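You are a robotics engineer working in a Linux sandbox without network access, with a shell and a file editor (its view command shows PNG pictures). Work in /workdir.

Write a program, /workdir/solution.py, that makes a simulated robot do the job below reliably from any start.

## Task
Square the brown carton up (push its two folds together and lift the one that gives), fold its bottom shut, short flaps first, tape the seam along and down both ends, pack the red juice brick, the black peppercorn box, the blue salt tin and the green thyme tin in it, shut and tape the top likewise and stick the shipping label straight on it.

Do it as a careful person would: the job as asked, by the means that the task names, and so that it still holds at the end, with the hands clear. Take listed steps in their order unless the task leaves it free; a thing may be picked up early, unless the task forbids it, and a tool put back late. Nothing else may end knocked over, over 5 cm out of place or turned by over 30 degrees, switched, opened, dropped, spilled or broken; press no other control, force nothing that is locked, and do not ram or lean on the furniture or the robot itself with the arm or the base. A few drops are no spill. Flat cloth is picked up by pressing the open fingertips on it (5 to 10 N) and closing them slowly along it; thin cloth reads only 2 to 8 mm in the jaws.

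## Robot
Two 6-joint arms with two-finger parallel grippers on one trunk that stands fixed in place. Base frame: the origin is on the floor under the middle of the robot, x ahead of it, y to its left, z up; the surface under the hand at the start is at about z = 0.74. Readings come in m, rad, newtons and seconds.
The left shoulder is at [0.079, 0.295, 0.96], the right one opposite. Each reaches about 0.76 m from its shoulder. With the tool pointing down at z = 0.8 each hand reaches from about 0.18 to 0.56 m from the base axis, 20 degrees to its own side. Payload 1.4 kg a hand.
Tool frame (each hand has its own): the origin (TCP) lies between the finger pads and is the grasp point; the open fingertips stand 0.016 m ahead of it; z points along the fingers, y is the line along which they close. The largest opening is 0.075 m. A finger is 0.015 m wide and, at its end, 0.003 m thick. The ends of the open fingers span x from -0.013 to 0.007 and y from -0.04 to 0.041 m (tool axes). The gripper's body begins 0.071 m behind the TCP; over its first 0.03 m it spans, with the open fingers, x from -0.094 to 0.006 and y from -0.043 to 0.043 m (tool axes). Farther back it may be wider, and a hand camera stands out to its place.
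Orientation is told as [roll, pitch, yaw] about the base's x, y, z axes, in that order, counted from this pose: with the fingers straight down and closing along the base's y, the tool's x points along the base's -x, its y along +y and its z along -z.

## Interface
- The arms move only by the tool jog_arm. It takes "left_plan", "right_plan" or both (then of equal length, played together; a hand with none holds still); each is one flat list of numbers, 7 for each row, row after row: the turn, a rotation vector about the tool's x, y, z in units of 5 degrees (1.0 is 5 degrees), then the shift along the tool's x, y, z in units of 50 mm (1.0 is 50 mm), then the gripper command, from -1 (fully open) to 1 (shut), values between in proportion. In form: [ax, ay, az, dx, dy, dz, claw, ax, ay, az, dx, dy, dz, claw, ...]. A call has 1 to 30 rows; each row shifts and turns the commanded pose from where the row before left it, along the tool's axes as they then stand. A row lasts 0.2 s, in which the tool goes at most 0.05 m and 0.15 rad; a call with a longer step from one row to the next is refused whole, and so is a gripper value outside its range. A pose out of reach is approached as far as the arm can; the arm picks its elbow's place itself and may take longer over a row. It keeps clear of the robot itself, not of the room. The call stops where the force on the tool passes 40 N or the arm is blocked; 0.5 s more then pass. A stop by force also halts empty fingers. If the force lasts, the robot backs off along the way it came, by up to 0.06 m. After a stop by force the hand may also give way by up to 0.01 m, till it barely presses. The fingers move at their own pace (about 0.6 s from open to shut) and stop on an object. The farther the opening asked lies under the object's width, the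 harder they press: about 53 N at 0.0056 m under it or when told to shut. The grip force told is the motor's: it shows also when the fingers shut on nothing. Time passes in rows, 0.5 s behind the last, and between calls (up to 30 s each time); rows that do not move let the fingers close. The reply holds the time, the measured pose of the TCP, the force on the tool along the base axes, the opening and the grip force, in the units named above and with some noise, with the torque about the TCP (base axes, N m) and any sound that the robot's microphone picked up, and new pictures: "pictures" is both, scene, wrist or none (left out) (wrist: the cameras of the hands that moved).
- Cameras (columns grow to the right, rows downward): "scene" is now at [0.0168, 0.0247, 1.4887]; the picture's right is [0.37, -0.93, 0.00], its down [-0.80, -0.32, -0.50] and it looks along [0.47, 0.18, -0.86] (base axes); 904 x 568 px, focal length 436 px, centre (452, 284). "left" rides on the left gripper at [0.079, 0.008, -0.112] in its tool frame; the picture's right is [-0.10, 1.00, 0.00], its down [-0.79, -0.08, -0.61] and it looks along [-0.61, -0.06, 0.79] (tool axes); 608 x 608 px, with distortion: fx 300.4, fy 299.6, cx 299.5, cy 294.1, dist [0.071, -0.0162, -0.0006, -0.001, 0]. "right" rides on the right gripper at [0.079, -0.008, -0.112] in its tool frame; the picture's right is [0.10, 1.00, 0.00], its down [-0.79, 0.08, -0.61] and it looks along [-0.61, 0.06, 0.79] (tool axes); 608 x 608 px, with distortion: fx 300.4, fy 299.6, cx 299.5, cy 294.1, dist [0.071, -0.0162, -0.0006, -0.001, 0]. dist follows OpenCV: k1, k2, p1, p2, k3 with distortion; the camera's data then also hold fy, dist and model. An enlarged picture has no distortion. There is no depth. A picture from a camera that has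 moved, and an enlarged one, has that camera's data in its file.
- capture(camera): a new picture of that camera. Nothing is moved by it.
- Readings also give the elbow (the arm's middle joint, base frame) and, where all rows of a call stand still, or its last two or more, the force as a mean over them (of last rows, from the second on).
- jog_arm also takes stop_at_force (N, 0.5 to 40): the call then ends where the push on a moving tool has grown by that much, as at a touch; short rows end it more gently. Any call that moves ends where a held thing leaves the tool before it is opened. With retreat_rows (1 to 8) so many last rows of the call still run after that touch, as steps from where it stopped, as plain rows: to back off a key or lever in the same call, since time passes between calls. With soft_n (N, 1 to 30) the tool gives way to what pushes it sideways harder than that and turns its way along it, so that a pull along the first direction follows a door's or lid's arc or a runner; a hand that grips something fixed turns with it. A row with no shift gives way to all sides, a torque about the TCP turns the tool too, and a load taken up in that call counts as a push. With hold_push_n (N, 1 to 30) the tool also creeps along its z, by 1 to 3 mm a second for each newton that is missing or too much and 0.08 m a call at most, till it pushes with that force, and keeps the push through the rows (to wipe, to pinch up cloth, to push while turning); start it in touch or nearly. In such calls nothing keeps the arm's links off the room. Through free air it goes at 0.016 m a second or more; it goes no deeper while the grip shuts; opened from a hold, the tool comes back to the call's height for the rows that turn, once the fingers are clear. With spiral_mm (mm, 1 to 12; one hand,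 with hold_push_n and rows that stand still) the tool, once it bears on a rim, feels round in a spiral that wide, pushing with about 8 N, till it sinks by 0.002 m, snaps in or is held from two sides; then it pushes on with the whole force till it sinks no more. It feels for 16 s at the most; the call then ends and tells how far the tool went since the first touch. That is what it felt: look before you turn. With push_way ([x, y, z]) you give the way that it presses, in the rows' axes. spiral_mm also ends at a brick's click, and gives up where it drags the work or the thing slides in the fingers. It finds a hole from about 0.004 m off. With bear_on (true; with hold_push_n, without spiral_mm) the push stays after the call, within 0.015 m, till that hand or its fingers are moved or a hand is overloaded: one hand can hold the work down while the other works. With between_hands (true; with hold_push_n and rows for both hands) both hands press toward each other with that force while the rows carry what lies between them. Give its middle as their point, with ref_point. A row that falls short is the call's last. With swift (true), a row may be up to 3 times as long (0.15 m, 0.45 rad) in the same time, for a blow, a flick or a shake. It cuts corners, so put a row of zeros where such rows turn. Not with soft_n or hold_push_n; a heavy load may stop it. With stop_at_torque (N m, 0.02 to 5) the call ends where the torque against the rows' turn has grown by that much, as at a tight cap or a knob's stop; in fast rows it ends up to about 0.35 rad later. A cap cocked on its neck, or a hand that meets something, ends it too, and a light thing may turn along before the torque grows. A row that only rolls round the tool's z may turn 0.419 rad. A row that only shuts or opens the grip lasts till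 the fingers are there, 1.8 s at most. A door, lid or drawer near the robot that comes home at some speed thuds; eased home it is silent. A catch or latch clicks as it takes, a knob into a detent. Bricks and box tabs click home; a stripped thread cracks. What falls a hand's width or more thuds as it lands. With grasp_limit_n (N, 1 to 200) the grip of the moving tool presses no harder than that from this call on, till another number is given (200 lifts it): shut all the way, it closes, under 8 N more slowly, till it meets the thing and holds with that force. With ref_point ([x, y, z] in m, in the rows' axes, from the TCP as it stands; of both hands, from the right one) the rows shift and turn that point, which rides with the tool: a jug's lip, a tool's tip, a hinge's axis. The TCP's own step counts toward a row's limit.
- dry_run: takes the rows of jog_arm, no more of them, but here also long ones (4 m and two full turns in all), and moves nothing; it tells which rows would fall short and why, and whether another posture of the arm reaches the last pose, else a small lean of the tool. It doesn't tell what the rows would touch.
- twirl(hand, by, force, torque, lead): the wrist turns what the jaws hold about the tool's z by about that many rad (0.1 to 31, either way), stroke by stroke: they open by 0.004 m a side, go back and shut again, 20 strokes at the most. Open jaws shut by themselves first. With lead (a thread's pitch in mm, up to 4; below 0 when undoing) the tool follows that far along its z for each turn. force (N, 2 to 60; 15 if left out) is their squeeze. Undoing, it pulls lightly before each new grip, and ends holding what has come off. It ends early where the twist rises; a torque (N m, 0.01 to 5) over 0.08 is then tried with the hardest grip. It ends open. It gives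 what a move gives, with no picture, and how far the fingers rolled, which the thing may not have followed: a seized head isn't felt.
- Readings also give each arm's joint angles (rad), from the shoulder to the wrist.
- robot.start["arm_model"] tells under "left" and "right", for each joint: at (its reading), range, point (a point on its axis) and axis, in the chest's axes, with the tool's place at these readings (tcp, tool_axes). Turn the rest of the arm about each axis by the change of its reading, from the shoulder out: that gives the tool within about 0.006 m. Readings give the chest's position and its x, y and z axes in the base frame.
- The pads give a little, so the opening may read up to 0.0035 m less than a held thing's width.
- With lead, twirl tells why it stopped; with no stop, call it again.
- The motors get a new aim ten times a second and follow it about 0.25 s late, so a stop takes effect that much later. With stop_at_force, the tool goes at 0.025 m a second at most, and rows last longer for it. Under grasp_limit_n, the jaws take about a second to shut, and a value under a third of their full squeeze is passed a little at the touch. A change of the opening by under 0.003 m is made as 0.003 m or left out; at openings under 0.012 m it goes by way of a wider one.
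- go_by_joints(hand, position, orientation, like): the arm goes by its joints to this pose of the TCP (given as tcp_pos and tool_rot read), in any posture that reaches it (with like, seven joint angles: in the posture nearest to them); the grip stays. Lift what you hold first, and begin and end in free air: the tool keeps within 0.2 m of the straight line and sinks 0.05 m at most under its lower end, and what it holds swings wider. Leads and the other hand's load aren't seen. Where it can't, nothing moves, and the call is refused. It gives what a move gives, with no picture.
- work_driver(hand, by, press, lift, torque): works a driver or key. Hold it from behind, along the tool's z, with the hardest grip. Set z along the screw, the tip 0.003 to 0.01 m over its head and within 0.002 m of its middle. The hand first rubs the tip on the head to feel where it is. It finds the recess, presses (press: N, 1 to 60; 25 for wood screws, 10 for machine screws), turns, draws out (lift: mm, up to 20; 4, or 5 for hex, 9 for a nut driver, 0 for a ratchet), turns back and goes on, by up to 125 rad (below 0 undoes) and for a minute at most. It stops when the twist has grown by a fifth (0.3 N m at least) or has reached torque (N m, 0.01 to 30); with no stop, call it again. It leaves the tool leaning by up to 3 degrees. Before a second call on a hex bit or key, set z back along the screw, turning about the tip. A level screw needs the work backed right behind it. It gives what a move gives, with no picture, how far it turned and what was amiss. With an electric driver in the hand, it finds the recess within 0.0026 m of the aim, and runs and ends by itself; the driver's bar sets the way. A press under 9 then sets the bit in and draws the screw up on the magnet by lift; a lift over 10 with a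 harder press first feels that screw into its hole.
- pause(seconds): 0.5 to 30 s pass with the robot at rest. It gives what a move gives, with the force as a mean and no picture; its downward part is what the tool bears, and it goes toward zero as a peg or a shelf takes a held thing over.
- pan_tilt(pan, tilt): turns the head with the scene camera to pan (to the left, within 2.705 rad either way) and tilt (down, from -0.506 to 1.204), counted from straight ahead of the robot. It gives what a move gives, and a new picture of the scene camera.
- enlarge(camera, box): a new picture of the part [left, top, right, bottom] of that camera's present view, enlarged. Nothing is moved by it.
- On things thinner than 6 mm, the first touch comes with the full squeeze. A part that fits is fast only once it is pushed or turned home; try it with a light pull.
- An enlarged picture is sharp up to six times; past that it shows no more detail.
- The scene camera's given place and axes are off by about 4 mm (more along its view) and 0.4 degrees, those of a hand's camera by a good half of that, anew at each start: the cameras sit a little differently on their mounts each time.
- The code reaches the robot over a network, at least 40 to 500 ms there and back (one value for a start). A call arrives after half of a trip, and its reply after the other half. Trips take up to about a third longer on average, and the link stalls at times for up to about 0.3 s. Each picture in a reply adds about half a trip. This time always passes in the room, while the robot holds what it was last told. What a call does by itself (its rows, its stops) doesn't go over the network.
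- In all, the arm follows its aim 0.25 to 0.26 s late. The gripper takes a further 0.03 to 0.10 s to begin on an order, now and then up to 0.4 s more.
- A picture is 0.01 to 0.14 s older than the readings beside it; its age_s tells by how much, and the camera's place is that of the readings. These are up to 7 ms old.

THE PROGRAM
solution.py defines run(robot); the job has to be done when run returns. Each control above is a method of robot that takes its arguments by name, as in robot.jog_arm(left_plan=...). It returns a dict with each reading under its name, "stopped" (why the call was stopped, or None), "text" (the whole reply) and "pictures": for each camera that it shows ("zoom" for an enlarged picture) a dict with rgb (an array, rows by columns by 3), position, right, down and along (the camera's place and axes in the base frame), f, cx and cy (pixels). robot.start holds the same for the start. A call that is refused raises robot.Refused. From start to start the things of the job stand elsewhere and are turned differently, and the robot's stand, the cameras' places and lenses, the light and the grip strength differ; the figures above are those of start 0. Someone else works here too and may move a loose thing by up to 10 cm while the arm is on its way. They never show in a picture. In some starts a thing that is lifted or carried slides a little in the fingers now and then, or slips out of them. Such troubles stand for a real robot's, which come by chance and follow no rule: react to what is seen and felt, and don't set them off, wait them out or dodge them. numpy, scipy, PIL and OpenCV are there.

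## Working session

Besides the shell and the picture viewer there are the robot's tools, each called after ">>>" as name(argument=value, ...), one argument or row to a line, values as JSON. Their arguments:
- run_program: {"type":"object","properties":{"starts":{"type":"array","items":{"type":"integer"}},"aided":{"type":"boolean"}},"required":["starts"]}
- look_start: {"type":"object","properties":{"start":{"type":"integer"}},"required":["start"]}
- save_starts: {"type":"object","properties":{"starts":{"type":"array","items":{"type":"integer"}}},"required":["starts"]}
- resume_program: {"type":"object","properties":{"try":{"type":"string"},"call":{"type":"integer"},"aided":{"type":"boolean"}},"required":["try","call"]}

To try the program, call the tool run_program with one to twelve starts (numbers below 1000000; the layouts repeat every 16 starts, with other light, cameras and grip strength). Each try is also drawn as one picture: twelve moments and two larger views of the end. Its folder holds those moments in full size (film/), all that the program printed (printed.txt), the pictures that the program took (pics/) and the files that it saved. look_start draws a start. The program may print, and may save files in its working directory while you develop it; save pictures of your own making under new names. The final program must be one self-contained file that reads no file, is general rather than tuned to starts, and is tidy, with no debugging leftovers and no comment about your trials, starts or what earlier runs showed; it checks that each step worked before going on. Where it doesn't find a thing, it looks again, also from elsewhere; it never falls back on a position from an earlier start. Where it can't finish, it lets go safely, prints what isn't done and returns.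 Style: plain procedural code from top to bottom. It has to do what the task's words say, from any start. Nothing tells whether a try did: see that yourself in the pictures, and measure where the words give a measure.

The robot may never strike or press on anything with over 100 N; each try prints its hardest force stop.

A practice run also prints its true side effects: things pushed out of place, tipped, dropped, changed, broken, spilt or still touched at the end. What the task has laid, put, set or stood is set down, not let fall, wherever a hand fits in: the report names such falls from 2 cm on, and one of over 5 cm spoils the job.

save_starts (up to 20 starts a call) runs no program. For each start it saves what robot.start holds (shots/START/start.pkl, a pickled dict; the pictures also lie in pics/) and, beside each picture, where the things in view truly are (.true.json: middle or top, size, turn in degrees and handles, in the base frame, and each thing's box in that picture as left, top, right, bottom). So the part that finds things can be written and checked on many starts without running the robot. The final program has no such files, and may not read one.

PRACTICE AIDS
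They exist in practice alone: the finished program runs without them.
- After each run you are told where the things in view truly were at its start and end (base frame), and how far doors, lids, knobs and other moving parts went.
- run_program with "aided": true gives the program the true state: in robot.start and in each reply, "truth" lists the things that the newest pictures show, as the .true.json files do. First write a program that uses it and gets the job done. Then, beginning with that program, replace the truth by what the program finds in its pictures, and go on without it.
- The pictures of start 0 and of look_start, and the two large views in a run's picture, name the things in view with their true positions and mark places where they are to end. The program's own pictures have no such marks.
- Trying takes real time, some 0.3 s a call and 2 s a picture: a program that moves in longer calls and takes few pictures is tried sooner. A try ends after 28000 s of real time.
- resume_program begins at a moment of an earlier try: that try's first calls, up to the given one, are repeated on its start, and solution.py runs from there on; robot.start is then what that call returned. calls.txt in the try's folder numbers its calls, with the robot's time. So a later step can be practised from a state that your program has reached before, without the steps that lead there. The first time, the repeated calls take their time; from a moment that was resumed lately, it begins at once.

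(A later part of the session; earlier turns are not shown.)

```bash
cd /workdir; ls; wc src/*; cat b.sh; cat src/a_arm.py
```

```text
b.sh
cal.pkl
dev.py
dg.sh
dv.py
e1.py
ed.py
fl2.py
fl_.py
gun0.py
job1.py
job1_old.py
l.sh
label1.py
last.sh
lg.sh
lib2.py
ll.sh
log.txt
m.sh
marks.pkl
mk.py
mm.sh
mock.py
mont.py
o.py
off.py
old
pack1.py
pics
pr2_.py
pr3_.py
pr_.py
q.sh
r.sh
runs
see1.py
shots
solution.py
sq.sh
src
st1.py
start0
t1.py
t10.py
t11.py
t12.py
t13.py
t14.py
t2.py
t2_.py
t3.py
t4.py
t5.py
t6.py
t7.py
t8.py
t_.py
tab.py
tape1.py
v
x16.py
x17.py
x20.py
x21.py
   305   3170  20951 src/a_arm.py
   134   1464  10282 src/b_see.py
   173   2082  13808 src/c_find.py
   259   3134  20546 src/d_square.py
    67    695   5124 src/e_gun.py
   190   2428  15932 src/f_fold.py
    90   1133   7368 src/g_tape.py
   116   1273   8812 src/h_pack.py
    50    598   4326 src/i_label.py
    37    351   2466 src/j_run.py
    49    334   3104 src/z_dev.py
  1470  16662 112719 total
# b.sh [last step] [run mark]
L=${1:-99}; [ $# -gt 0 ] && shift; python mk.py src/*.py "$@"; sed -i "s/^LAST = 99/LAST = $L/" solution.py; python -m pyflakes solution.py 2>/dev/null; python -c "import solution"
import itertools
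import re
import cv2
import numpy as np
from scipy.spatial.transform import Rotation
HANDS = ('left', 'right')
OTHER = {'left': 'right', 'right': 'left'}
TABLE = 0.74
D = np.pi / 180
S = {}
class Failed(Exception): pass
def V(*a): return np.array(a, float)
X, Y, Z = np.eye(3)
DOWN = np.diag([-1., 1., -1.])
def norm(v): return np.linalg.norm(v, axis=-1)
def unit(v): return np.asarray(v, float) / norm(v)[..., None]
def expm(w): return cv2.Rodrigues(np.asarray(w, float))[0]
def logm(R): return Rotation.from_matrix(R).as_rotvec()
def rx(a): return expm(X * a)
def ry(a): return expm(Y * a)
def rz(a): return expm(Z * a)
def wrap(a): return (a + np.pi) % (2 * np.pi) - np.pi
def heading(v): return np.arctan2(v[1], v[0])
def level(a): return V(np.cos(a), np.sin(a), 0)
def axes(z, x):
    z = unit(z); x = unit(np.asarray(x, float) - np.dot(x, z) * z)
    return np.column_stack([x, np.cross(z, x), z])
def frame(R, p):
    T = np.eye(4); T[:3, :3] = R; T[:3, 3] = p
    return T
def inv(T): return frame(T[:3, :3].T, -T[:3, :3].T @ T[:3, 3])
def at(T, *p): return np.asarray(p[0] if len(p) == 1 else p, float) @ T[:3, :3].T + T[:3, 3]
def shifted(T, d): return frame(T[:3, :3], T[:3, 3] + d)
def between(a, b, t): return frame(a[:3, :3] @ expm(logm(a[:3, :3].T @ b[:3, :3]) * t), a[:3, 3] + (b[:3, 3] - a[:3, 3]) * t)
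# ---- the arms; a pose is the frame of the fingertips
BASE = {'left': V(0.06, 0.3, 0.96), 'right': V(0.06, -0.3, 0.96)}
UPPER, FORE, FORE_BEND, LINK = 0.264, np.hypot(0.245, 0.06), np.arctan2(0.06, 0.245), 0.074
TCP = V(0, 0, -0.016)
WRIST = V(-0.044, 0, -0.1823)
LOW = V(-2.58, -1.535, 0.035, -1.535, -1.535, -2.059)
HIGH = V(2.58, 2.059, 3.054, 1.535, 1.535, 2.059)
STIFF = V(80, 80, 80, 10, 10, 10)
SAG = 0.12
S['fix'] = {h: np.zeros(24) for h in HANDS}
def dot(a, b): return np.sum(a * b, -1)
def ideal_joints(hand, T):
    T = np.asarray(T); x, z = T[..., :3, 0], T[..., :3, 2]
    w = T[..., :3, 3] + T[..., :3, :3] @ WRIST - BASE[hand]
    turn = np.arctan2(w[..., 1], w[..., 0])
    out = np.stack([np.cos(turn), np.sin(turn), 0 * turn], -1)
    swing = np.arcsin(np.clip(dot(z, np.cross(Z, out)), -1, 1))
    dip = np.arctan2(-z[..., 2], dot(z, out))
    r, h = dot(w, out) - 0.02 - LINK * np.cos(dip), w[..., 2] + LINK * np.sin(dip)
    d = np.hypot(r, h)
    bend = np.arccos(np.clip((d * d - UPPER ** 2 - FORE ** 2) / (2 * UPPER * FORE), -1, 1))
    shoulder = np.arctan2(r, h) - np.arctan2(FORE * np.sin(bend), UPPER + FORE * np.cos(bend))
    x0 = -np.sin(dip)[..., None] * out - np.cos(dip)[..., None] * Z
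    q = np.stack([turn, shoulder, bend + FORE_BEND, wrap(dip + np.pi / 2 - shoulder - bend - FORE_BEND), swing, np.arctan2(dot(np.cross(x0, x), z), dot(x0, x))], -1)
    return q, d
def ideal_links(hand, q):
    q = np.asarray(q, float)[..., None]; c, s = np.cos, np.sin
    out = c(q[..., 0, :]) * X + s(q[..., 0, :]) * Y
    lean = lambda a: s(a) * out + c(a) * Z
    a = q[..., 1, :] + q[..., 2, :]; b = a + q[..., 3, :]
    shoulder = BASE[hand] + 0.02 * out
    elbow = shoulder + UPPER * lean(q[..., 1, :])
    f = elbow + FORE * lean(a - FORE_BEND); w = f + LINK * lean(b)
    z = lean(b) * c(q[..., 4, :]) + np.cross(Z, out) * s(q[..., 4, :]); x0 = lean(b + np.pi / 2)
    x = x0 * c(q[..., 5, :]) + np.cross(z, x0) * s(q[..., 5, :])
    T = np.zeros(q.shape[:-2] + (4, 4)); T[..., 3, 3] = 1
    T[..., :3, :3] = np.stack([x, np.cross(z, x), z], -1); T[..., :3, 3] = w - T[..., :3, :3] @ WRIST
    balls = [shoulder + (elbow - shoulder) * t for t in (0.5, 0.75, 1)] + [f - t * lean(a) for t in (0.22, 0.16, 0.11, 0.055, 0)] + [w - 0.062 * x0, (w + f) / 2 - 0.03 * x0]
    return T, np.stack(balls, -2)
ARM_RADII = V(0.06, 0.06, 0.05, 0.08, 0.045, 0.042, 0.04, 0.044, 0.04, 0.034)
def nudge(x): return frame(expm(x[:3]), x[3:])
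def slack(q, fix):
    """How far the joints truly stand from their readings: a fixed part and the sag under the arm's weight."""
    a = q[..., 1] + q[..., 2]; b = a + q[..., 3]
    wrist = 1.1 * np.sin(b); elbow = wrist + 4.4 * np.sin(a - FORE_BEND)
    load = np.stack([0 * a, elbow + 7.8 * np.sin(q[..., 1]), elbow, wrist, 0.43 * np.cos(b) * np.sin(q[..., 4]), 0 * a], -1)
    return fix[:6] + (SAG + fix[6:12]) * load / STIFF
def seat(hand, fix): return shifted(nudge(fix[12:18]), BASE[hand] - expm(fix[12:15]) @ BASE[hand])
def links(hand, q, fix=None):
    """True poses for joint readings, and the middles of the balls that cover the arm."""
    fix = S['fix'][hand] if fix is None else fix; q = np.asarray(q, float)
    T, arm = ideal_links(hand, q + slack(q, fix)); B = seat(hand, fix)
    return B @ T, at(B, arm)
def fk(hand, q): return links(hand, q)[0]
def ik(hand, T):
    """Joint readings for true poses, and how far (rad) they keep from the arm's limits."""
    q, d = ideal_joints(hand, inv(seat(hand, S['fix'][hand])) @ np.asarray(T)); q = q - slack(q - slack(q, S['fix'][hand]), S['fix'][hand])
    return q, np.minimum(np.minimum(q - LOW, HIGH - q).min(-1), (UPPER + FORE - d) * 10)
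FINGER = np.array([(0.002, 0.001, -0.003, 0.003), (-0.008, 0.001, -0.003, 0.003), (0.001, 0.002, -0.016, 0.004), (-0.014, 0.002, -0.016, 0.004), (0, 0.003, -0.031, 0.005), (-0.022, 0.003, -0.031, 0.005),
                   (-0.002, 0.007, -0.051, 0.008), (-0.02, 0.007, -0.051, 0.008), (-0.038, 0.007, -0.051, 0.008), (-0.058, 0.009, -0.066, 0.01), (-0.006, 0.014, -0.076, 0.014), (-0.04, 0.014, -0.076, 0.014), (-0.078, 0.012, -0.079, 0.013)])
PALM = np.array([(-0.044, 0, -0.182, 0.033), (-0.044, 0, -0.146, 0.031), (0.085, 0, -0.138, 0.02), (0.055, 0, -0.143, 0.013), (0.033, 0, -0.145, 0.012), (0.01, 0, -0.147, 0.012)]
                + [(x, y, -0.103, 0.017) for x in (-0.078, -0.044, -0.01) for y in (-0.028, 0, 0.028)])
def hand_balls(width, held=None):
    one = FINGER + V(0, width / 2, 0, 0)
    return np.vstack([np.stack([one, one * V(1, -1, 1, 1)], 1).reshape(-1, 4), PALM] + ([] if held is None else [held]))
def balls(hand, q, width=None, fix=None):
    T, arm = links(hand, q, fix)
    b = hand_balls(S['width'][hand] if width is None else width, S['held'][hand])
    return np.concatenate([b[:, :3] @ np.swapaxes(T[..., :3, :3], -1, -2) + T[..., None, :3, 3], arm], -2), np.r_[b[:, 3], ARM_RADII]
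def carry(hand, T, b): S['held'][hand] = None if b is None else np.column_stack([at(T, b[:, :3]), b[:, 3]])
def box(T, *size): return T, V(*size) / 2
def box_gap(b, P):
    d = np.abs((P - b[0][..., None, :3, 3]) @ b[0][..., :3, :3]) - b[1]
    return norm(np.maximum(d, 0)) + np.minimum(d.max(-1), 0)
# The robot keeps its arms out of this box, as they stand by their readings.
BODY = box(frame(np.eye(3), (0, 0, 0.8)), 0.318, 0.89, 0.19)
AS_READ = np.r_[np.zeros(6), np.full(6, -SAG), np.zeros(12)]
def gap(hand, q, width=None, touch=(), skip=(), tips=16, other=None, carton=None):
    """The least room (m) round the arm. The fingertips may touch the things in touch; those in skip don't count."""
    P, r = balls(hand, q, width); least = np.full(P.shape[:-2], 1.0)
    for name, boxes in {**S['things'], **({'carton': carton} if carton else {})}.items():
        if name in skip: continue
        k = tips if name in touch else 0
        for b in boxes: least = np.minimum(least, (box_gap(b, P[..., k:, :]) - r[k:]).min(-1))
    if 'arm' not in skip:
        O, o = balls(OTHER[hand], np.reshape([joints(OTHER[hand]), S['aim'][OTHER[hand]]] if other is None else other, (-1, 6))); O, o = O.reshape(-1, 3), np.tile(o, len(O))
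        d2 = dot(P, P)[..., None] + dot(O, O) - 2 * P @ O.T
        least = np.minimum(least, (np.sqrt(np.maximum(d2, 0)) - r[:, None] - o).min((-1, -2)) - 0.005)
    n = len(r) - len(ARM_RADII)
    own = norm(P[..., :n, None, :] - P[..., None, n:n + 3, :]) - r[:n, None] - 0.05; shoulders = norm(P[..., :n, None, :] - np.array(list(BASE.values()))) - r[:n, None] - 0.068
    return np.min([least, own.min((-1, -2)), shoulders.min((-1, -2)), (box_gap(BODY, balls(hand, q, width, AS_READ)[0]) - r).min(-1)], 0)
def jacobian(hand, q, point=V(0, 0, 0)):
    T = fk(hand, q + 1e-4 * np.vstack([np.zeros(6), np.eye(6)]))
    p = T[:, :3, 3] + T[:, :3, :3] @ point
    return np.hstack([p[1:] - p[0], logm(T[1:, :3, :3] @ T[0, :3, :3].T)]).T / 1e-4
def give(hand, q, force, point=V(0, 0, 0)):
    """How far the soft joints yield while the hand pushes with this force, short of where the robot deems the arm blocked."""
    J = jacobian(hand, q, point)[:3]; yielded = J.T @ force / STIFF
    return yielded * min(1, 0.1 / (norm(J @ yielded) + 1e-9))
def droop(hand, Q):
    """How far the joints yield under what the hand holds."""
    return np.array([give(hand, q, *S['load'][hand]) if S['load'][hand] else 0 * q for q in Q])
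def felt(hand, point=V(0, 0, 0)):
    q = joints(hand)
    return np.linalg.lstsq(jacobian(hand, q, point)[:3].T / STIFF[:, None], S['aim'][hand] - q, rcond=None)[0]
# ---- calls
def reading(hand):
    r = S['last']; R = Rotation.from_euler('xyz', r[hand + '_tool_rot']).as_matrix() @ DOWN
    return frame(R, r[hand + '_tcp_pos'] - R @ TCP)
def pose(hand): return fk(hand, joints(hand))
def tip(hand): return pose(hand)[:3, 3]
def joints(hand): return ideal_joints(hand, reading(hand))[0]
def opening(hand): return S['last'][hand + '_opening']
def begin(robot):
    S.update(robot=robot, last=robot.start, n=0, heard='', adrift=set(), held={h: None for h in HANDS}, load={h: None for h in HANDS}, taken={h: None for h in HANDS}, rng=np.random.default_rng(0), head=np.zeros(6), at={}, kind={}, taped=np.zeros(2, bool))
    S['mount'] = {h: inv(reading(h)) @ camera_frame(robot.start['pictures'][h]) for h in HANDS if h in robot.start['pictures']}; S['size'] = 904, 568
    S['aim'], S['sent'] = [{h: joints(h) for h in HANDS} for _ in range(2)]
    S['width'] = {h: min(opening(h), 0.075) for h in HANDS}
    S['things'] = {'table': [box(frame(np.eye(3), (0.5, 0, TABLE - 0.1)), 3, 3, 0.2)], 'plate': [box(frame(np.eye(3), (0, 0, 0.87)), 0.314, 0.82, 0.05)],
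                   'mast': [box(frame(np.eye(3), (-0.04, 0, 1.25)), 0.08, 0.08, 0.7)]}
def call(name, **kw):
    S['n'] += 1  # dev
    try: r = getattr(S['robot'], name)(**kw)
    except S['robot'].Refused as error: raise Failed('the robot refuses: %s' % error)
    if 'left_tcp_pos' in r: S['last'] = r
    S['heard'] += ' '.join(re.findall('heard:(.*)', r['text']))
    truth()  # dev
    return r
def note(hand, sent): S['sent'][hand] = sent; S['aim'][hand] = sent - droop(hand, [sent - droop(hand, [sent])[0]])[0]
def play(ways, speed=0.24, widths=None, rest=0, **kw):
    """Send the arms' aims through lists of joint angles of equal length."""
    S['width'].update(widths or {})
    ways = {h: np.vstack([S['sent'][h], np.clip(w + droop(h, w), LOW + V(0, 0, 0.4, 0, 0, 0) + 0.02, HIGH - 0.02)]) for h, w in ways.items()}
    n = len(next(iter(ways.values()))); fine = np.linspace(0, n - 1, 8 * n - 7)
    along = lambda w, t: np.stack([np.interp(t, np.arange(n), c) for c in w.T], -1)
    cost = np.full(len(fine) - 1, 1e-6)
    for h, w in ways.items():
        Q = along(w, fine); T = fk(h, Q)
        turn = norm(logm(np.swapaxes(T[:-1, :3, :3], 1, 2) @ T[1:, :3, :3]))
        cost = np.max([cost, norm(np.diff(T[:, :3, 3] + T[:, :3, :3] @ TCP, axis=0)) / 0.2 / speed, turn / min(0.14, speed * 1.2), np.abs(np.diff(Q, axis=0)).max(1) / 0.2], 0)
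    total = np.r_[0, np.cumsum(cost)]
    times = np.r_[np.interp(np.linspace(0, total[-1], int(np.ceil(total[-1] * 1.03)) + 1), total, fine), [n - 1] * rest]
    ways = {h: along(w, times) for h, w in ways.items()}
    for i in range(0, len(times) - 1, 30):
        plans = {}
        for h, w in ways.items():
            T = ideal_links(h, w[i:i + 31])[0] @ frame(np.eye(3), TCP); step = np.linalg.inv(T[:-1]) @ T[1:]
            claw = np.full(len(step), np.clip(1 - S['width'][h] / 0.0375, -1, 1))
            plans[h + '_plan'] = np.column_stack([logm(step[:, :3, :3]) / (5 * D), step[:, :3, 3] / 0.05, claw]).ravel().tolist()
        r = call('jog_arm', **plans, **kw)
        for h, w in ways.items(): note(h, w[i:i + 31][-1])
        extra = [l for l in r['text'].split('\n') if not l.startswith(('t:', 'left_', 'right_', 'chest', 'head', 'stops so far', 'left joints', 'right joints'))]  # dev
        P('#%d t=%.1f' % (S['n'], r['t']), ' | '.join('%s p=%s F=%s o=%.4f' % (h[0], tip(h), np.round(felt(h), 1), opening(h)) for h in ways), *extra)  # dev
        if r['stopped'] or 'out of reach' in r['text']:
            P('!!', r['stopped'], *[(np.round(w[i], 2), np.round(w[min(i + int(re.search(r'row (\d+)', r['stopped'] or r['text'])[1]), len(w) - 1)], 2), np.round(joints(h), 2), r[h + '_joint angles']) for h, w in ways.items() if r['stopped']])  # dev
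            bearing = {h: [S['aim'][h]] for h in HANDS if h not in ways and norm(felt(h)) > 3}
            row = min(i + int(re.search(r'row (\d+)', r['stopped'] or r['text'])[1]), len(times) - 1)
            for h in HANDS if r['stopped'] else ways: note(h, joints(h) if r['stopped'] else ways[h][row]); S['adrift'].add(h)
            P('   ft', *[S['last'][h + '_ft_force'] for h in HANDS])  # dev
            if 'left the tool' in r['text'] and all(S['held'][h] is None for h in ways):
                if bearing: play(bearing)
                return play({h: w[row:] for h, w in ways.items()}, speed, **kw)
            short = re.search(r'short by ([\d.]+) m and ([\d.]+) rad', r['text'])
            if r['stopped'] or not short or float(short[1]) > 0.01 or float(short[2]) > 0.15: raise Failed(r['stopped'] or 'out of reach')
            return play({h: w[row + 1:] for h, w in ways.items()}, speed, **kw) if row + 1 < len(times) else r
    return r
def line(hand, poses, start=None, step=0.012):
    """Joint angles along straight lines through the poses."""
    way, a = [], fk(hand, S['aim'][hand]) if start is None else start
    for b in poses:
        n = int(max(norm(b[:3, 3] - a[:3, 3]) / step, norm(logm(a[:3, :3].T @ b[:3, :3])) / 0.08)) + 1
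        way += [between(a, b, (k + 1) / n) for k in range(n)]; a = b
    q, m = ik(hand, way)
    if m.min() < 0: P('UNREACHABLE', hand, q[m.argmin()], m.min())  # dev
    return q
def go(hand, *poses, speed=0.1, width=None, **kw):
    return play({hand: line(hand, poses)}, speed, None if width is None else {hand: width}, **kw)
def jaws(hand, width, **kw): return play({hand: [S['aim'][hand]]}, widths={hand: width}, **kw)
def bear(hand, T, force=0 * Z, point=0 * Z):
    """The aims with which the hand stands at these poses while it pushes with these forces."""
    q = ik(hand, np.reshape(T, (-1, 4, 4)))[0]
    return [a + give(hand, a, f, point) for a, f in zip(q, np.broadcast_to(force, (len(q), 3)))]
def push(hand, T, force, speed=0.06, point=0 * Z, **kw): return play({hand: bear(hand, T, force, point)}, speed, **kw)
def servo(hand, T, times=2, speed=0.06, limit=15):
    """Go to a pose, making up for what the joints lag, with no more than this force."""
    goal = ik(hand, T)[0]; off = S['aim'][hand] - joints(hand)
    for i in range(times):
        if i: off = S['aim'][hand] - goal + 0.9 * (goal - joints(hand))
        force = norm(np.linalg.lstsq(jacobian(hand, goal)[:3].T / STIFF[:, None], off, rcond=None)[0])
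        play({hand: [goal + off * min(1, limit / (force + 1e-9))]}, speed)
def route(hand, a, b, room=0.025, **kw):
    """A free way through joint space from a to b; near its ends it may be as tight as they are."""
    ends = gap(hand, np.array([a, b]), **kw); rng = S['rng']
    def free(u, v):
        Q = np.linspace(u, v, int(np.abs(u - v).max() / 0.04) + 2)
        need = np.minimum(room, np.minimum(ends[0] - 0.002 + 0.05 * norm(Q - a), ends[1] - 0.002 + 0.05 * norm(Q - b)))
        return (gap(hand, Q, **kw) >= need).all()
    if free(a, b): return [b]
    trees = [[(a, None)], [(b, None)]]
    def trace(node): return [] if node is None else trace(node[1]) + [node[0]]
    for k in range(1200):
        one, two = trees[k % 2], trees[1 - k % 2]
        goal = np.clip(a + (b - a) * rng.random() + rng.normal(size=6) * rng.choice([0.2, 0.5, 1.0]) + V(0, -0.2, 0, 0, 0, 0), LOW + V(0.1, 0.8, 0.7, 0.1, 0.3, 0.1), HIGH - V(0.1, 0.1, 0.3, 0.1, 0.3, 0.1))
        near = min(one, key=lambda n: norm(n[0] - goal)); q = near[0] + (goal - near[0]) * min(1, 0.5 / norm(goal - near[0]))
        if not free(near[0], q): continue
        one.append((q, near)); meet = min(two, key=lambda n: norm(n[0] - q))
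        if free(q, meet[0]):
            way = trace(one[-1]) + trace(meet)[::-1]; way = way[::-1] if k % 2 else way
            for _ in range(30):
                way = [p for u, v in zip(way, way[1:]) for p in ([u, (u + v) / 2] if len(way) < 6 else [u])] + [b]
                i, j = sorted(rng.choice(len(way), 2, replace=False))
                if j > i + 1 and free(way[i], way[j]): way = way[:i + 1] + way[j:]
            return way[1:]
    if room > 0.005: return route(hand, a, b, room / 2.5, **kw)
    P('TROUBLE route', np.round(a, 2), np.round(b, 2), ends, why(hand, fk(hand, np.array([a, b])), 0.02, **kw), [f.name for f in __import__('traceback').extract_stack()[-5:-2]])  # dev
    raise Failed('no free way for the %s hand' % hand)
def travel(hand, goal, width=None, speed=0.24, **kw):
    q = ik(hand, goal)[0] if np.ndim(goal) == 2 else goal
    wide = max(S['width'][hand], width or 0) if width is None or norm(q - S['aim'][hand]) < 0.8 else width
    play({hand: route(hand, S['aim'][hand], q, width=wide, **kw)}, speed, None if width is None else {hand: width})
    if hand in S['adrift']: settle(hand, S['sent'][hand]); S['adrift'].remove(hand)
def settle(hand, q):
    """Tell the robot outright where the hand is to stand, as rows only say how it moves."""
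    T = ideal_links(hand, q)[0]; turn = Rotation.from_matrix(T[:3, :3] @ DOWN).as_euler('xyz')
    call('go_by_joints', hand=hand, position=at(T, TCP).tolist(), orientation=turn.tolist(), like=list(S['last'][hand + '_joint angles'])); note(hand, q)
    P('sync', hand, np.round(felt(hand), 1), S['last']['t'], S['last']['text'][:150])  # dev
def ways(make, *ranges):
    """The lists of poses that make gives for all settings, and a small price for those that come later in their ranges."""
    index = list(itertools.product(*[range(len(r)) for r in ranges]))
    WHICH.append([[r[i] for r, i in zip(ranges, k)] for k in index])  # dev
    return np.array([make(*[r[i] for r, i in zip(ranges, k)]) for k in index]), np.sum(index, 1) * 3e-4, WHICH[-1]
def pick(hand, T, options, enough=0.02, **kw):
    """The best of these ways, laid into the frame T, and its room and reach as a share of enough."""
    poses = T @ options[0]; q, m = ik(hand, poses)
    score = np.minimum(m.min(1) * 0.1, (1.5 - np.abs(np.diff(q, axis=1)).max((1, 2), initial=0)) * 0.1); ok = score > 0
    if ok.any(): score[ok] = np.minimum(score[ok], gap(hand, q[ok], **kw).min(1))
    score = np.minimum(score, enough) - ~ok; k = (score - options[1]).argmax()
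    if not S.get('quiet'): P('  chose', hand, options[2][k], round(score[k], 4), why(hand, poses[k], enough, **kw))  # dev
    return poses[k], score[k] / enough
def aim_axes(lean, toward, camera):
    """Fingers tilted by lean from straight down toward a heading, with the camera on the side of another heading."""
    return expm(level(toward - np.pi / 2) * lean) @ rz(camera + np.pi) @ DOWN
def tool(lean, toward, camera, *p):
    """A pose with the fingers tilted from straight down toward a heading, and the camera so far round from that heading, in degrees."""
    return frame(aim_axes(lean * D, toward * D, (toward + camera) * D), p[0] if len(p) == 1 else p)
def place(x, y, turn): return frame(rz(turn), V(x, y, TABLE))
CORNERS = np.array(list(itertools.product((-1, 1), repeat=3)), float)
GRID = np.array(list(itertools.product(np.linspace(-1, 1, 7), np.linspace(-1, 1, 5), [0])))
def clearance(boxes, own='carton'):
    """The least room between these boards and the other things."""
    P = np.vstack([at(T, GRID * half) for T, half in boxes])
    others = [b for name, group in S['things'].items() if name != own for b in group[name == 'table':]]
    O = np.vstack([at(T, CORNERS * half) for T, half in others])
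    return min([box_gap(b, P).min() for b in others] + [box_gap(b, O).min() for b in boxes])
def inside(P):
    """How far these points keep from the table's edges."""
    return (TOP[1][:2] - np.abs(at(inv(S['at']['table']), P)[..., :2])).min()
def search(rate, choices, prices):
    """The choice with the best rating less its price; a rating is 1 at most."""
    best = -np.inf, None
    quiet = S.get('quiet'); S['quiet'] = True  # dev
    for k in np.argsort(prices):
        if 1 - prices[k] <= best[0]: break
        worst = 1
        for r in rate(choices[k]):
            worst = min(worst, r)
            if worst - prices[k] <= best[0]: break
        else: best = worst - prices[k], choices[k], worst
    S['quiet'] = quiet  # dev
    if not quiet: P('  search', np.round(best[2], 2), 'price %.2f' % (best[2] - best[0]))  # dev
    return best[1:]
```

```bash
cd /workdir; cat src/c_find.py
```

```text
# ---- the things, and where they are
LENGTH, WIDTH, HEIGHT, FLAP, BOARD = 0.21, 0.15, 0.106, 0.0755, 0.0035
LABEL = V(0.114, 0.076)
ITEMS = {'red juice brick': V(0.085, 0.048, 0.036), 'blue salt tin': V(0.052, 0.052, 0.04), 'green thyme tin': V(0.046, 0.046, 0.038), 'black peppercorn box': V(0.068, 0.044, 0.03)}
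def offset(*p): return frame(np.eye(3), p)
def panels(K, skew=np.pi / 2, flaps=np.zeros((2, 4))):
    """The carton's boards as boxes: 4 walls (front, left, back, right), their bottom flaps, their top flaps."""
    d = V(-np.cos(skew), np.sin(skew), 0) * WIDTH / 2
    ring = [-X * LENGTH / 2 - d, X * LENGTH / 2 - d, X * LENGTH / 2 + d, -X * LENGTH / 2 + d]
    walls, lids = [], [[], []]
    for i in range(4):
        p, q = ring[i], ring[(i + 1) % 4]; u = unit(q - p); out = V(u[1], -u[0], 0); mid = (p + q + out * BOARD) / 2; h = HEIGHT / 2 - 0.004 * (i % 2)
        walls.append(box(K @ frame(np.transpose([u, Z, out]), mid), norm(q - p), 2 * h, BOARD))
        for end, up in enumerate((-1, 1)):
            c, s = np.cos(flaps[end][i]), np.sin(flaps[end][i]); v = c * up * Z - s * out
            lids[end].append(box(K @ frame(np.transpose([u, v, c * up * out + s * Z]), mid + up * h * Z + v * FLAP / 2), norm(q - p) - 0.006, FLAP, BOARD))
    return walls + lids[0] + lids[1]
def lying(C, skew):
    """The frame of the carton lying on its front wall. C is that wall's frame: x toward the top flaps, y toward the left fold."""
    R = C[:3, [1, 2, 0]]
    return frame(R, C[:3, 3] + BOARD * Z + R @ V(-np.cos(skew), np.sin(skew), 0) * WIDTH / 2)
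TOP = box(offset(0, 0, -0.012), 0.7, 0.95, 0.024)
LEAFLET = box(frame(ry(-60 * D), (0.076, 0, 0.132)), 0.305, 0.42, 0.003)
ROLL, HANDLE = box(offset(0.0345, 0.0075, 0), 0.108, 0.108, 0.048), box(offset(-0.089, -0.017, 0), 0.125, 0.019, 0.028)
SHEET = box(offset(0, -WIDTH / 2, 0.005), HEIGHT + 2 * FLAP, LENGTH + WIDTH, 0.01)
# For each kind: its colour, its height, its plates to scan for, its bodies, the turns to try, its obstacles.
KINDS = {'table': ('grey', 0, [TOP], solids([TOP]), np.arange(-60, 61, 2.5), [box(offset(0, 0, -0.1), 4, 4, 0.2), box(offset(0, 0.625, 0), 4, 0.3, 4), box(offset(0.5, 0, 0), 0.3, 4, 4), box(offset(0, -1.005, 0), 0.7, 1, 0.085)]),
         'leaflet': ('white', 0, [LEAFLET], solids([LEAFLET]), np.arange(-30, 31, 5), [LEAFLET, box(offset(0.14, 0, 0.08), 0.1, 0.42, 0.16)]),
         'label': ('white', 0.075, [box(np.eye(4), *LABEL, 0)], solids([box(np.eye(4), *LABEL, 0.0005)]), np.arange(-60, 61, 8), [box(offset(0.026, 0, -0.0375), 0.118, 0.12, 0.075), box(offset(-0.045, 0, 0), 0.024, 0.1, 0.004)]),
         'gun': ('brown', 0.029, [ROLL, HANDLE], solids([ROLL], CYLINDER) + solids([HANDLE]), np.arange(0, 360, 6),
                 [box(offset(0.0345, 0.0075, 0), 0.11, 0.11, 0.058), box(offset(0.12, -0.03, 0), 0.07, 0.065, 0.058), box(offset(-0.09, -0.017, 0), 0.13, 0.024, 0.034)]),
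         'carton': ('brown', 0, [SHEET], solids(panels(lying(np.eye(4), 2 * D), 2 * D)), np.arange(-90, 90, 4), [SHEET])}
def item_kinds(name):
    """The ways in which an item can rest on the table, the upright one first."""
    colour, size = name.split()[0], ITEMS[name]; round_ = name.endswith('tin')
    for R in (np.eye(3), rx(90 * D), ry(90 * D))[:3 - round_]:
        whole = box(np.eye(4), *np.abs(R @ size)); turns = [0] if round_ and R[2, 2] > 0.5 else np.arange(0, 180, 15)
        yield colour, whole[1][2], [whole], solids([box(frame(R, 0 * Z), *size)], CYLINDER if round_ else CORNERS), np.array(turns), [whole]
def set_thing(name, T, kind=None):
    S['kind'][name] = kind = kind or S['kind'][name]; S['at'][name] = T = T if len(kind[4]) > 1 else offset(*T[:3, 3]); S['things'][name] = [(T @ B, half) for B, half in kind[5]]
def slots_show(pics, C):
    """How dark the slots between the flat carton's flaps are, if it lies in this frame."""
    lines = at(C, np.array([[(x * side, LENGTH / 2 - WIDTH + y, 0.012) for y in np.arange(-0.012, 0.0121, 0.001)] for x in np.arange(0.065, 0.12, 0.005) for side in (1, -1)]))
    light = np.vstack([sample(np.where(pic['hidden'], np.nan, tone(pic, 'white')), pixel(pic, lines), np.nan) for pic in pics])
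    return np.nansum(np.median(light, 1) - light.min(1)) / max(np.isfinite(light).all(1).sum(), 1)
def without_others(name, pics):
    """These pictures with the other things hidden that stand up from the table."""
    others = [b for n in S['at'] if n not in (name, 'table') for b in solids(S['things'][n])]
    return [dict(pic, hidden=pic['hidden'] | paint(pic, others)) for pic in pics]
def kinds(name): return list(item_kinds(name)) if name in ITEMS else [KINDS[name]]
def likely(kind, pics, T, half):
    """The few frames in this rectangle where a thing of this kind is most likely to be, and how far off they may be."""
    colour, height, plates, _, turns, _ = kind; margin = np.clip(max(half[1] for _, half in plates) / 8, 0.009, 0.02)
    return scan(pics, colour, plates, spread_over(frame(T[:3, :3], V(*T[:2, 3], TABLE + height)), half, margin), turns * D + heading(T[:3, 0]), margin), margin
def find(name, pics, T, half):
    """Search this rectangle for a thing: its frame, the share of its outline that is seen to fit, and its kind."""
    best = None, 0, None; pics = without_others(name, pics); half_turn = frame(rz(np.pi), -WIDTH * Y)
    for kind in kinds(name):
        frames, margin = likely(kind, pics, T, half)
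        for G, slack in itertools.product(frames + [G @ half_turn for G in frames if name == 'carton'], (1.3 * margin, 2.2 * margin)):
            G, share = refine(pics, kind[0], kind[3], G, slack)
            if share > best[1] + 0.2 * (kind is not best[2]) and (name != 'carton' or slots_show(pics, G) > slots_show(pics, G @ half_turn)): best = G, share, kind
    return best
def views(hand, point, near, far, count=100000):
    """Free postures in which the hand's camera sees this point from between these distances."""
    Q = S['rng'].uniform(LOW + V(0.5, 0.7, 0.6, 0.1, 0.15, 0.1), HIGH - V(0.9, 0.6, 0.3, 0.1, 0.15, 0.1), (count, 6))
    T = fk(hand, Q) @ S['mount'][hand]; v = point - T[:, :3, 3]; d = norm(v); v = unit(v)
    ok = (d > near) & (d < far) & (dot(v, T[:, :3, 2]) > np.cos(26 * D)) & (v[:, 2] < -0.55) & (dot(v, T[:, :3, 1]) < 0.1)
    ok &= np.min([box_gap(S['things']['plate'][0], point - v * d[:, None] * t) for t in np.linspace(0.2, 1, 9)], 0) > 0.03; Q = Q[ok]
    return Q[gap(hand, Q) > 0.05]
def look_at(point):
    """A picture of this point from the nearer hand's camera, clear of the fingers, or none."""
    hand = min(HANDS, key=lambda hand: norm(point - BASE[hand])); Q = views(hand, point, 0.25, 0.45)
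    if not len(Q): return []
    T = fk(hand, Q) @ S['mount'][hand]; v = unit(point - T[:, :3, 3])
    travel(hand, Q[(norm(Q - S['aim'][hand]) * 0.1 + v[:, 2] + 1.5 * dot(v, T[:, :3, 1])).argmin()], 0.075, room=0.04)
    pic = look(hand); park(hand)
    return [pic]
def park(*hands):
    """Bring these hands, or both, out of the head's view of the table."""
    for hand in hands or HANDS:
        Q = np.array([(turn if hand == 'left' else -turn, back, 1.5, 1.25, 0, 0) for turn in (0.3, 0.15, 0, -0.15) for back in (-0.35, -0.55, -0.75)])
        q = Q[np.minimum(gap(hand, Q, skip=['arm']), 0.045).argmax() if 'table' in S['at'] else 7]
        if norm(q - S['aim'][hand]) > 0.05: travel(hand, q)
def looks(pics):
    """These pictures, then pictures with the head turned, then pictures of the table from the hands."""
    yield list(pics) or [look('scene')]
    park(); yield [turn_head(S['pan'] + turn, 1.1) for turn in (0.6, -0.6)] + [turn_head(S['pan'])]
    for x, y in ((-0.15, -0.3), (-0.2, 0.3), (0.1, -0.1), (-0.2, 0), (0.1, 0.3)) * ('table' in S['at']):
        pics = look_at(at(S['at']['table'], x, y, 0))
        if pics: yield pics
def middle_of(name):
    """The middle of a thing, and how far it reaches from there."""
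    P = np.vstack([at(T, points) for T, points in solids(S['things'][name])]); middle = (P.min(0) + P.max(0)) / 2
    return middle, norm(P - middle).max()
SEEN = {'table': 0.45, 'leaflet': 0.35, 'carton': 0.4, 'label': 0.7, 'gun': 0.75}
def hunt(name, pics=()):
    """Search for a thing all over the table; a small one is made sure of in a close-up."""
    T, half = (S['at']['table'], TOP[1] - 0.03) if name != 'table' and 'table' in S['at'] else (place(0.45, -0.15, 0), V(0.35, 0.4))
    for pics in looks(pics):
        for G in likely(kinds(name)[0], without_others(name, pics), T, half)[0] if name in (*ITEMS, 'gun') and 'q' not in pics[0] else [None]:
            G, share, kind = find(name, pics, T, half) if G is None else find(name, [close_up(G[:3, 3], 0.1 if name in ITEMS else 0.18)], G, V(0.036, 0.036))
            if 'q' in pics[0] and share > 0.3: G, share, kind = find(name, look_at(G[:3, 3]) or pics, G, V(0.08, 0.08))
            P('  hunt', name, round(share, 2))  # dev
            if share > SEEN.get(name, 0.6):
                versus(name, G)  # dev
                return set_thing(name, G, kind)
    raise Failed('the %s is not to be seen' % name)
def check(name, pics, slack=0.012, part=0.85):
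    """Fit a thing near its last place; gives whether it is still there."""
    colour, _, _, bodies, _, _ = S['kind'][name]; T, share = refine(without_others(name, pics), colour, bodies, S['at'][name], slack, part)
    there = share > min(SEEN.get(name, 1), 0.6, part + 0.08)
    if there: set_thing(name, T)
    versus(name, T, '%.2f' % share)  # dev
    draw(pics[0], [[(T @ B, p) for B, p in bodies]], 'fit_%03d_%s.jpg' % (S['n'], name.split()[0]))  # dev
    return there
def watch():
    """Look whether the loose things in view are still in their places, and find those that are not."""
    pic = look('scene'); pic['hidden'] |= paint(pic, solids(S['things']['carton']))
    for name in [name for name in S['at'] if name in (*ITEMS, 'gun')]:
        seen = without_others(name, [pic]); colour, _, _, bodies, _, _ = S['kind'][name]; T = S['at'][name]
        if sample(seen[0]['hidden'], pixel(pic, np.vstack([at(T @ B, points) for B, points in bodies])), 1).mean() > 0.25: continue
        G, share = refine(seen, colour, bodies, T, 0.01, 0.5)
        if share < 0.5 or norm((G - T)[:3, 3]) > 0.008:
            P('  watch', name, round(share, 2), np.round((G - T)[:3, 3], 3))  # dev
            locate(name)
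def locate(name):
    """Measure closely where a thing is, and search for it if it is not at its last place."""
    for _ in range(3):
        middle, size = middle_of(name)
        if check(name, [close_up(middle, size + 0.03)]): return
        pics = look_at(middle)
        if pics and check(name, pics, 0.025): return
        hunt(name)
    raise Failed('the %s cannot be made out' % name)
def calibrate_head():
    """Learn how the head's camera sits on its mount, from pictures of the flat carton with the head turned several ways."""
    C = S['at']['carton']; middle = at(C, SHEET[0][:3, 3]); bodies = KINDS['carton'][3]; pics = []
    for turn, tilt in ((0.6, 1.0), (0, 0.75), (-0.6, 1.0), (0, 1.2)):
        turn_head(heading(middle) + turn, tilt); pics.append(close_up(middle, 0.2))
    spread = np.r_[[0.35 * D] * 3, 0.003, 0.003, 0.005, 0.02, 0.02, 0.1]
    x, share = fit_outline(pics, 'brown', lambda x: [(slid(C, x[6:]) @ B, points) for B, points in bodies], np.zeros(9), spread, (24, 12, 6, 4, 4), lambda x, pic: pic['told'] @ nudge(x[:6]))
    if share > 0.5: S['head'] = x[:6]; set_thing('carton', slid(C, x[6:]))
    P('head', round(share, 2), np.round(x[:3] / D, 2), np.round(x[3:6] * 1e3, 1))  # dev
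    turn_head(S['pan'])
    return share > 0.5
ARM_SPREAD = np.r_[V(1, 1, 1, 2.5, 2.5, 2.5) * D, [0.07] * 6, [0.6 * D] * 3, [0.006] * 3, [0.25 * D] * 3, [0.002] * 3]
def calibrate(hand, count=14):
    """Learn where the arm truly stands, from pictures of the flat carton that its camera takes in many postures."""
    C = S['at']['carton']; bodies = [(C @ B, points) for B, points in KINDS['carton'][3]]; mount = S['mount'][hand]
    Q = views(hand, at(C, SHEET[0][:3, 3]), 0.27, 0.42, 300000); stops, pics = list(Q[:1]), []
    while len(stops) < min(count, len(Q)): stops.append(Q[np.min([norm((Q - q) * V(2, 2, 2, 1, 1, 0.7)) for q in stops], 0).argmax()])
    while stops:
        travel(hand, stops.pop(np.argmin([norm(q - S['aim'][hand]) for q in stops])), 0.075, room=0.04); pics.append(look(hand))
    park(hand)
    x, share = fit_outline(pics, 'brown', lambda x: bodies, np.zeros(24), ARM_SPREAD, (40, 40, 24, 12, 6, 4), lambda x, pic: links(hand, pic['q'], x)[0] @ mount @ nudge(x[18:]))
    P('calibrated', hand, len(Q), round(share, 2), np.round(x[:6] / D, 1), np.round(x[6:12], 2), np.round(x[12:15] / D, 1), np.round(x[15:18] * 1e3))  # dev
    if share > 0.5: S['fix'][hand] = x
    return share > 0.5
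def survey():
    """Find the table and all that is on it, and learn the cameras' and the arms' errors."""
    S['pan'] = 0; S['things']['unseen'] = [box(offset(0, 0, TABLE), 3, 3, 0.08)]; park()
    hunt('carton', [turn_head(pan) for pan in (0.5, -0.6, 0)]); S['pan'] = heading(S['at']['carton'][:3, 3]) / 2
    if not any(calibrate_head() or hunt('carton') for _ in range(3)): raise Failed('the head does not agree with its camera')
    pics = [turn_head(S['pan'] + turn) for turn in (0.5, -0.5, 0)]
    for name in ('table', 'leaflet', 'label'): hunt(name, pics)
    for hand in HANDS:
        for attempt in range(3):
            locate('carton'); before = S['at']['carton']; good = calibrate(hand); locate('carton')
            if good and norm((S['at']['carton'] - before)[:3, 3]) < 0.005: break
        else: raise Failed('the %s arm does not agree with its camera' % hand)
    for name in ('gun', *ITEMS): hunt(name)
    del S['things']['unseen']; S['home'] = dict(S['at']); set_carton(lying(S['at']['carton'], 2 * D), 2 * D, np.zeros((2, 4)))
```

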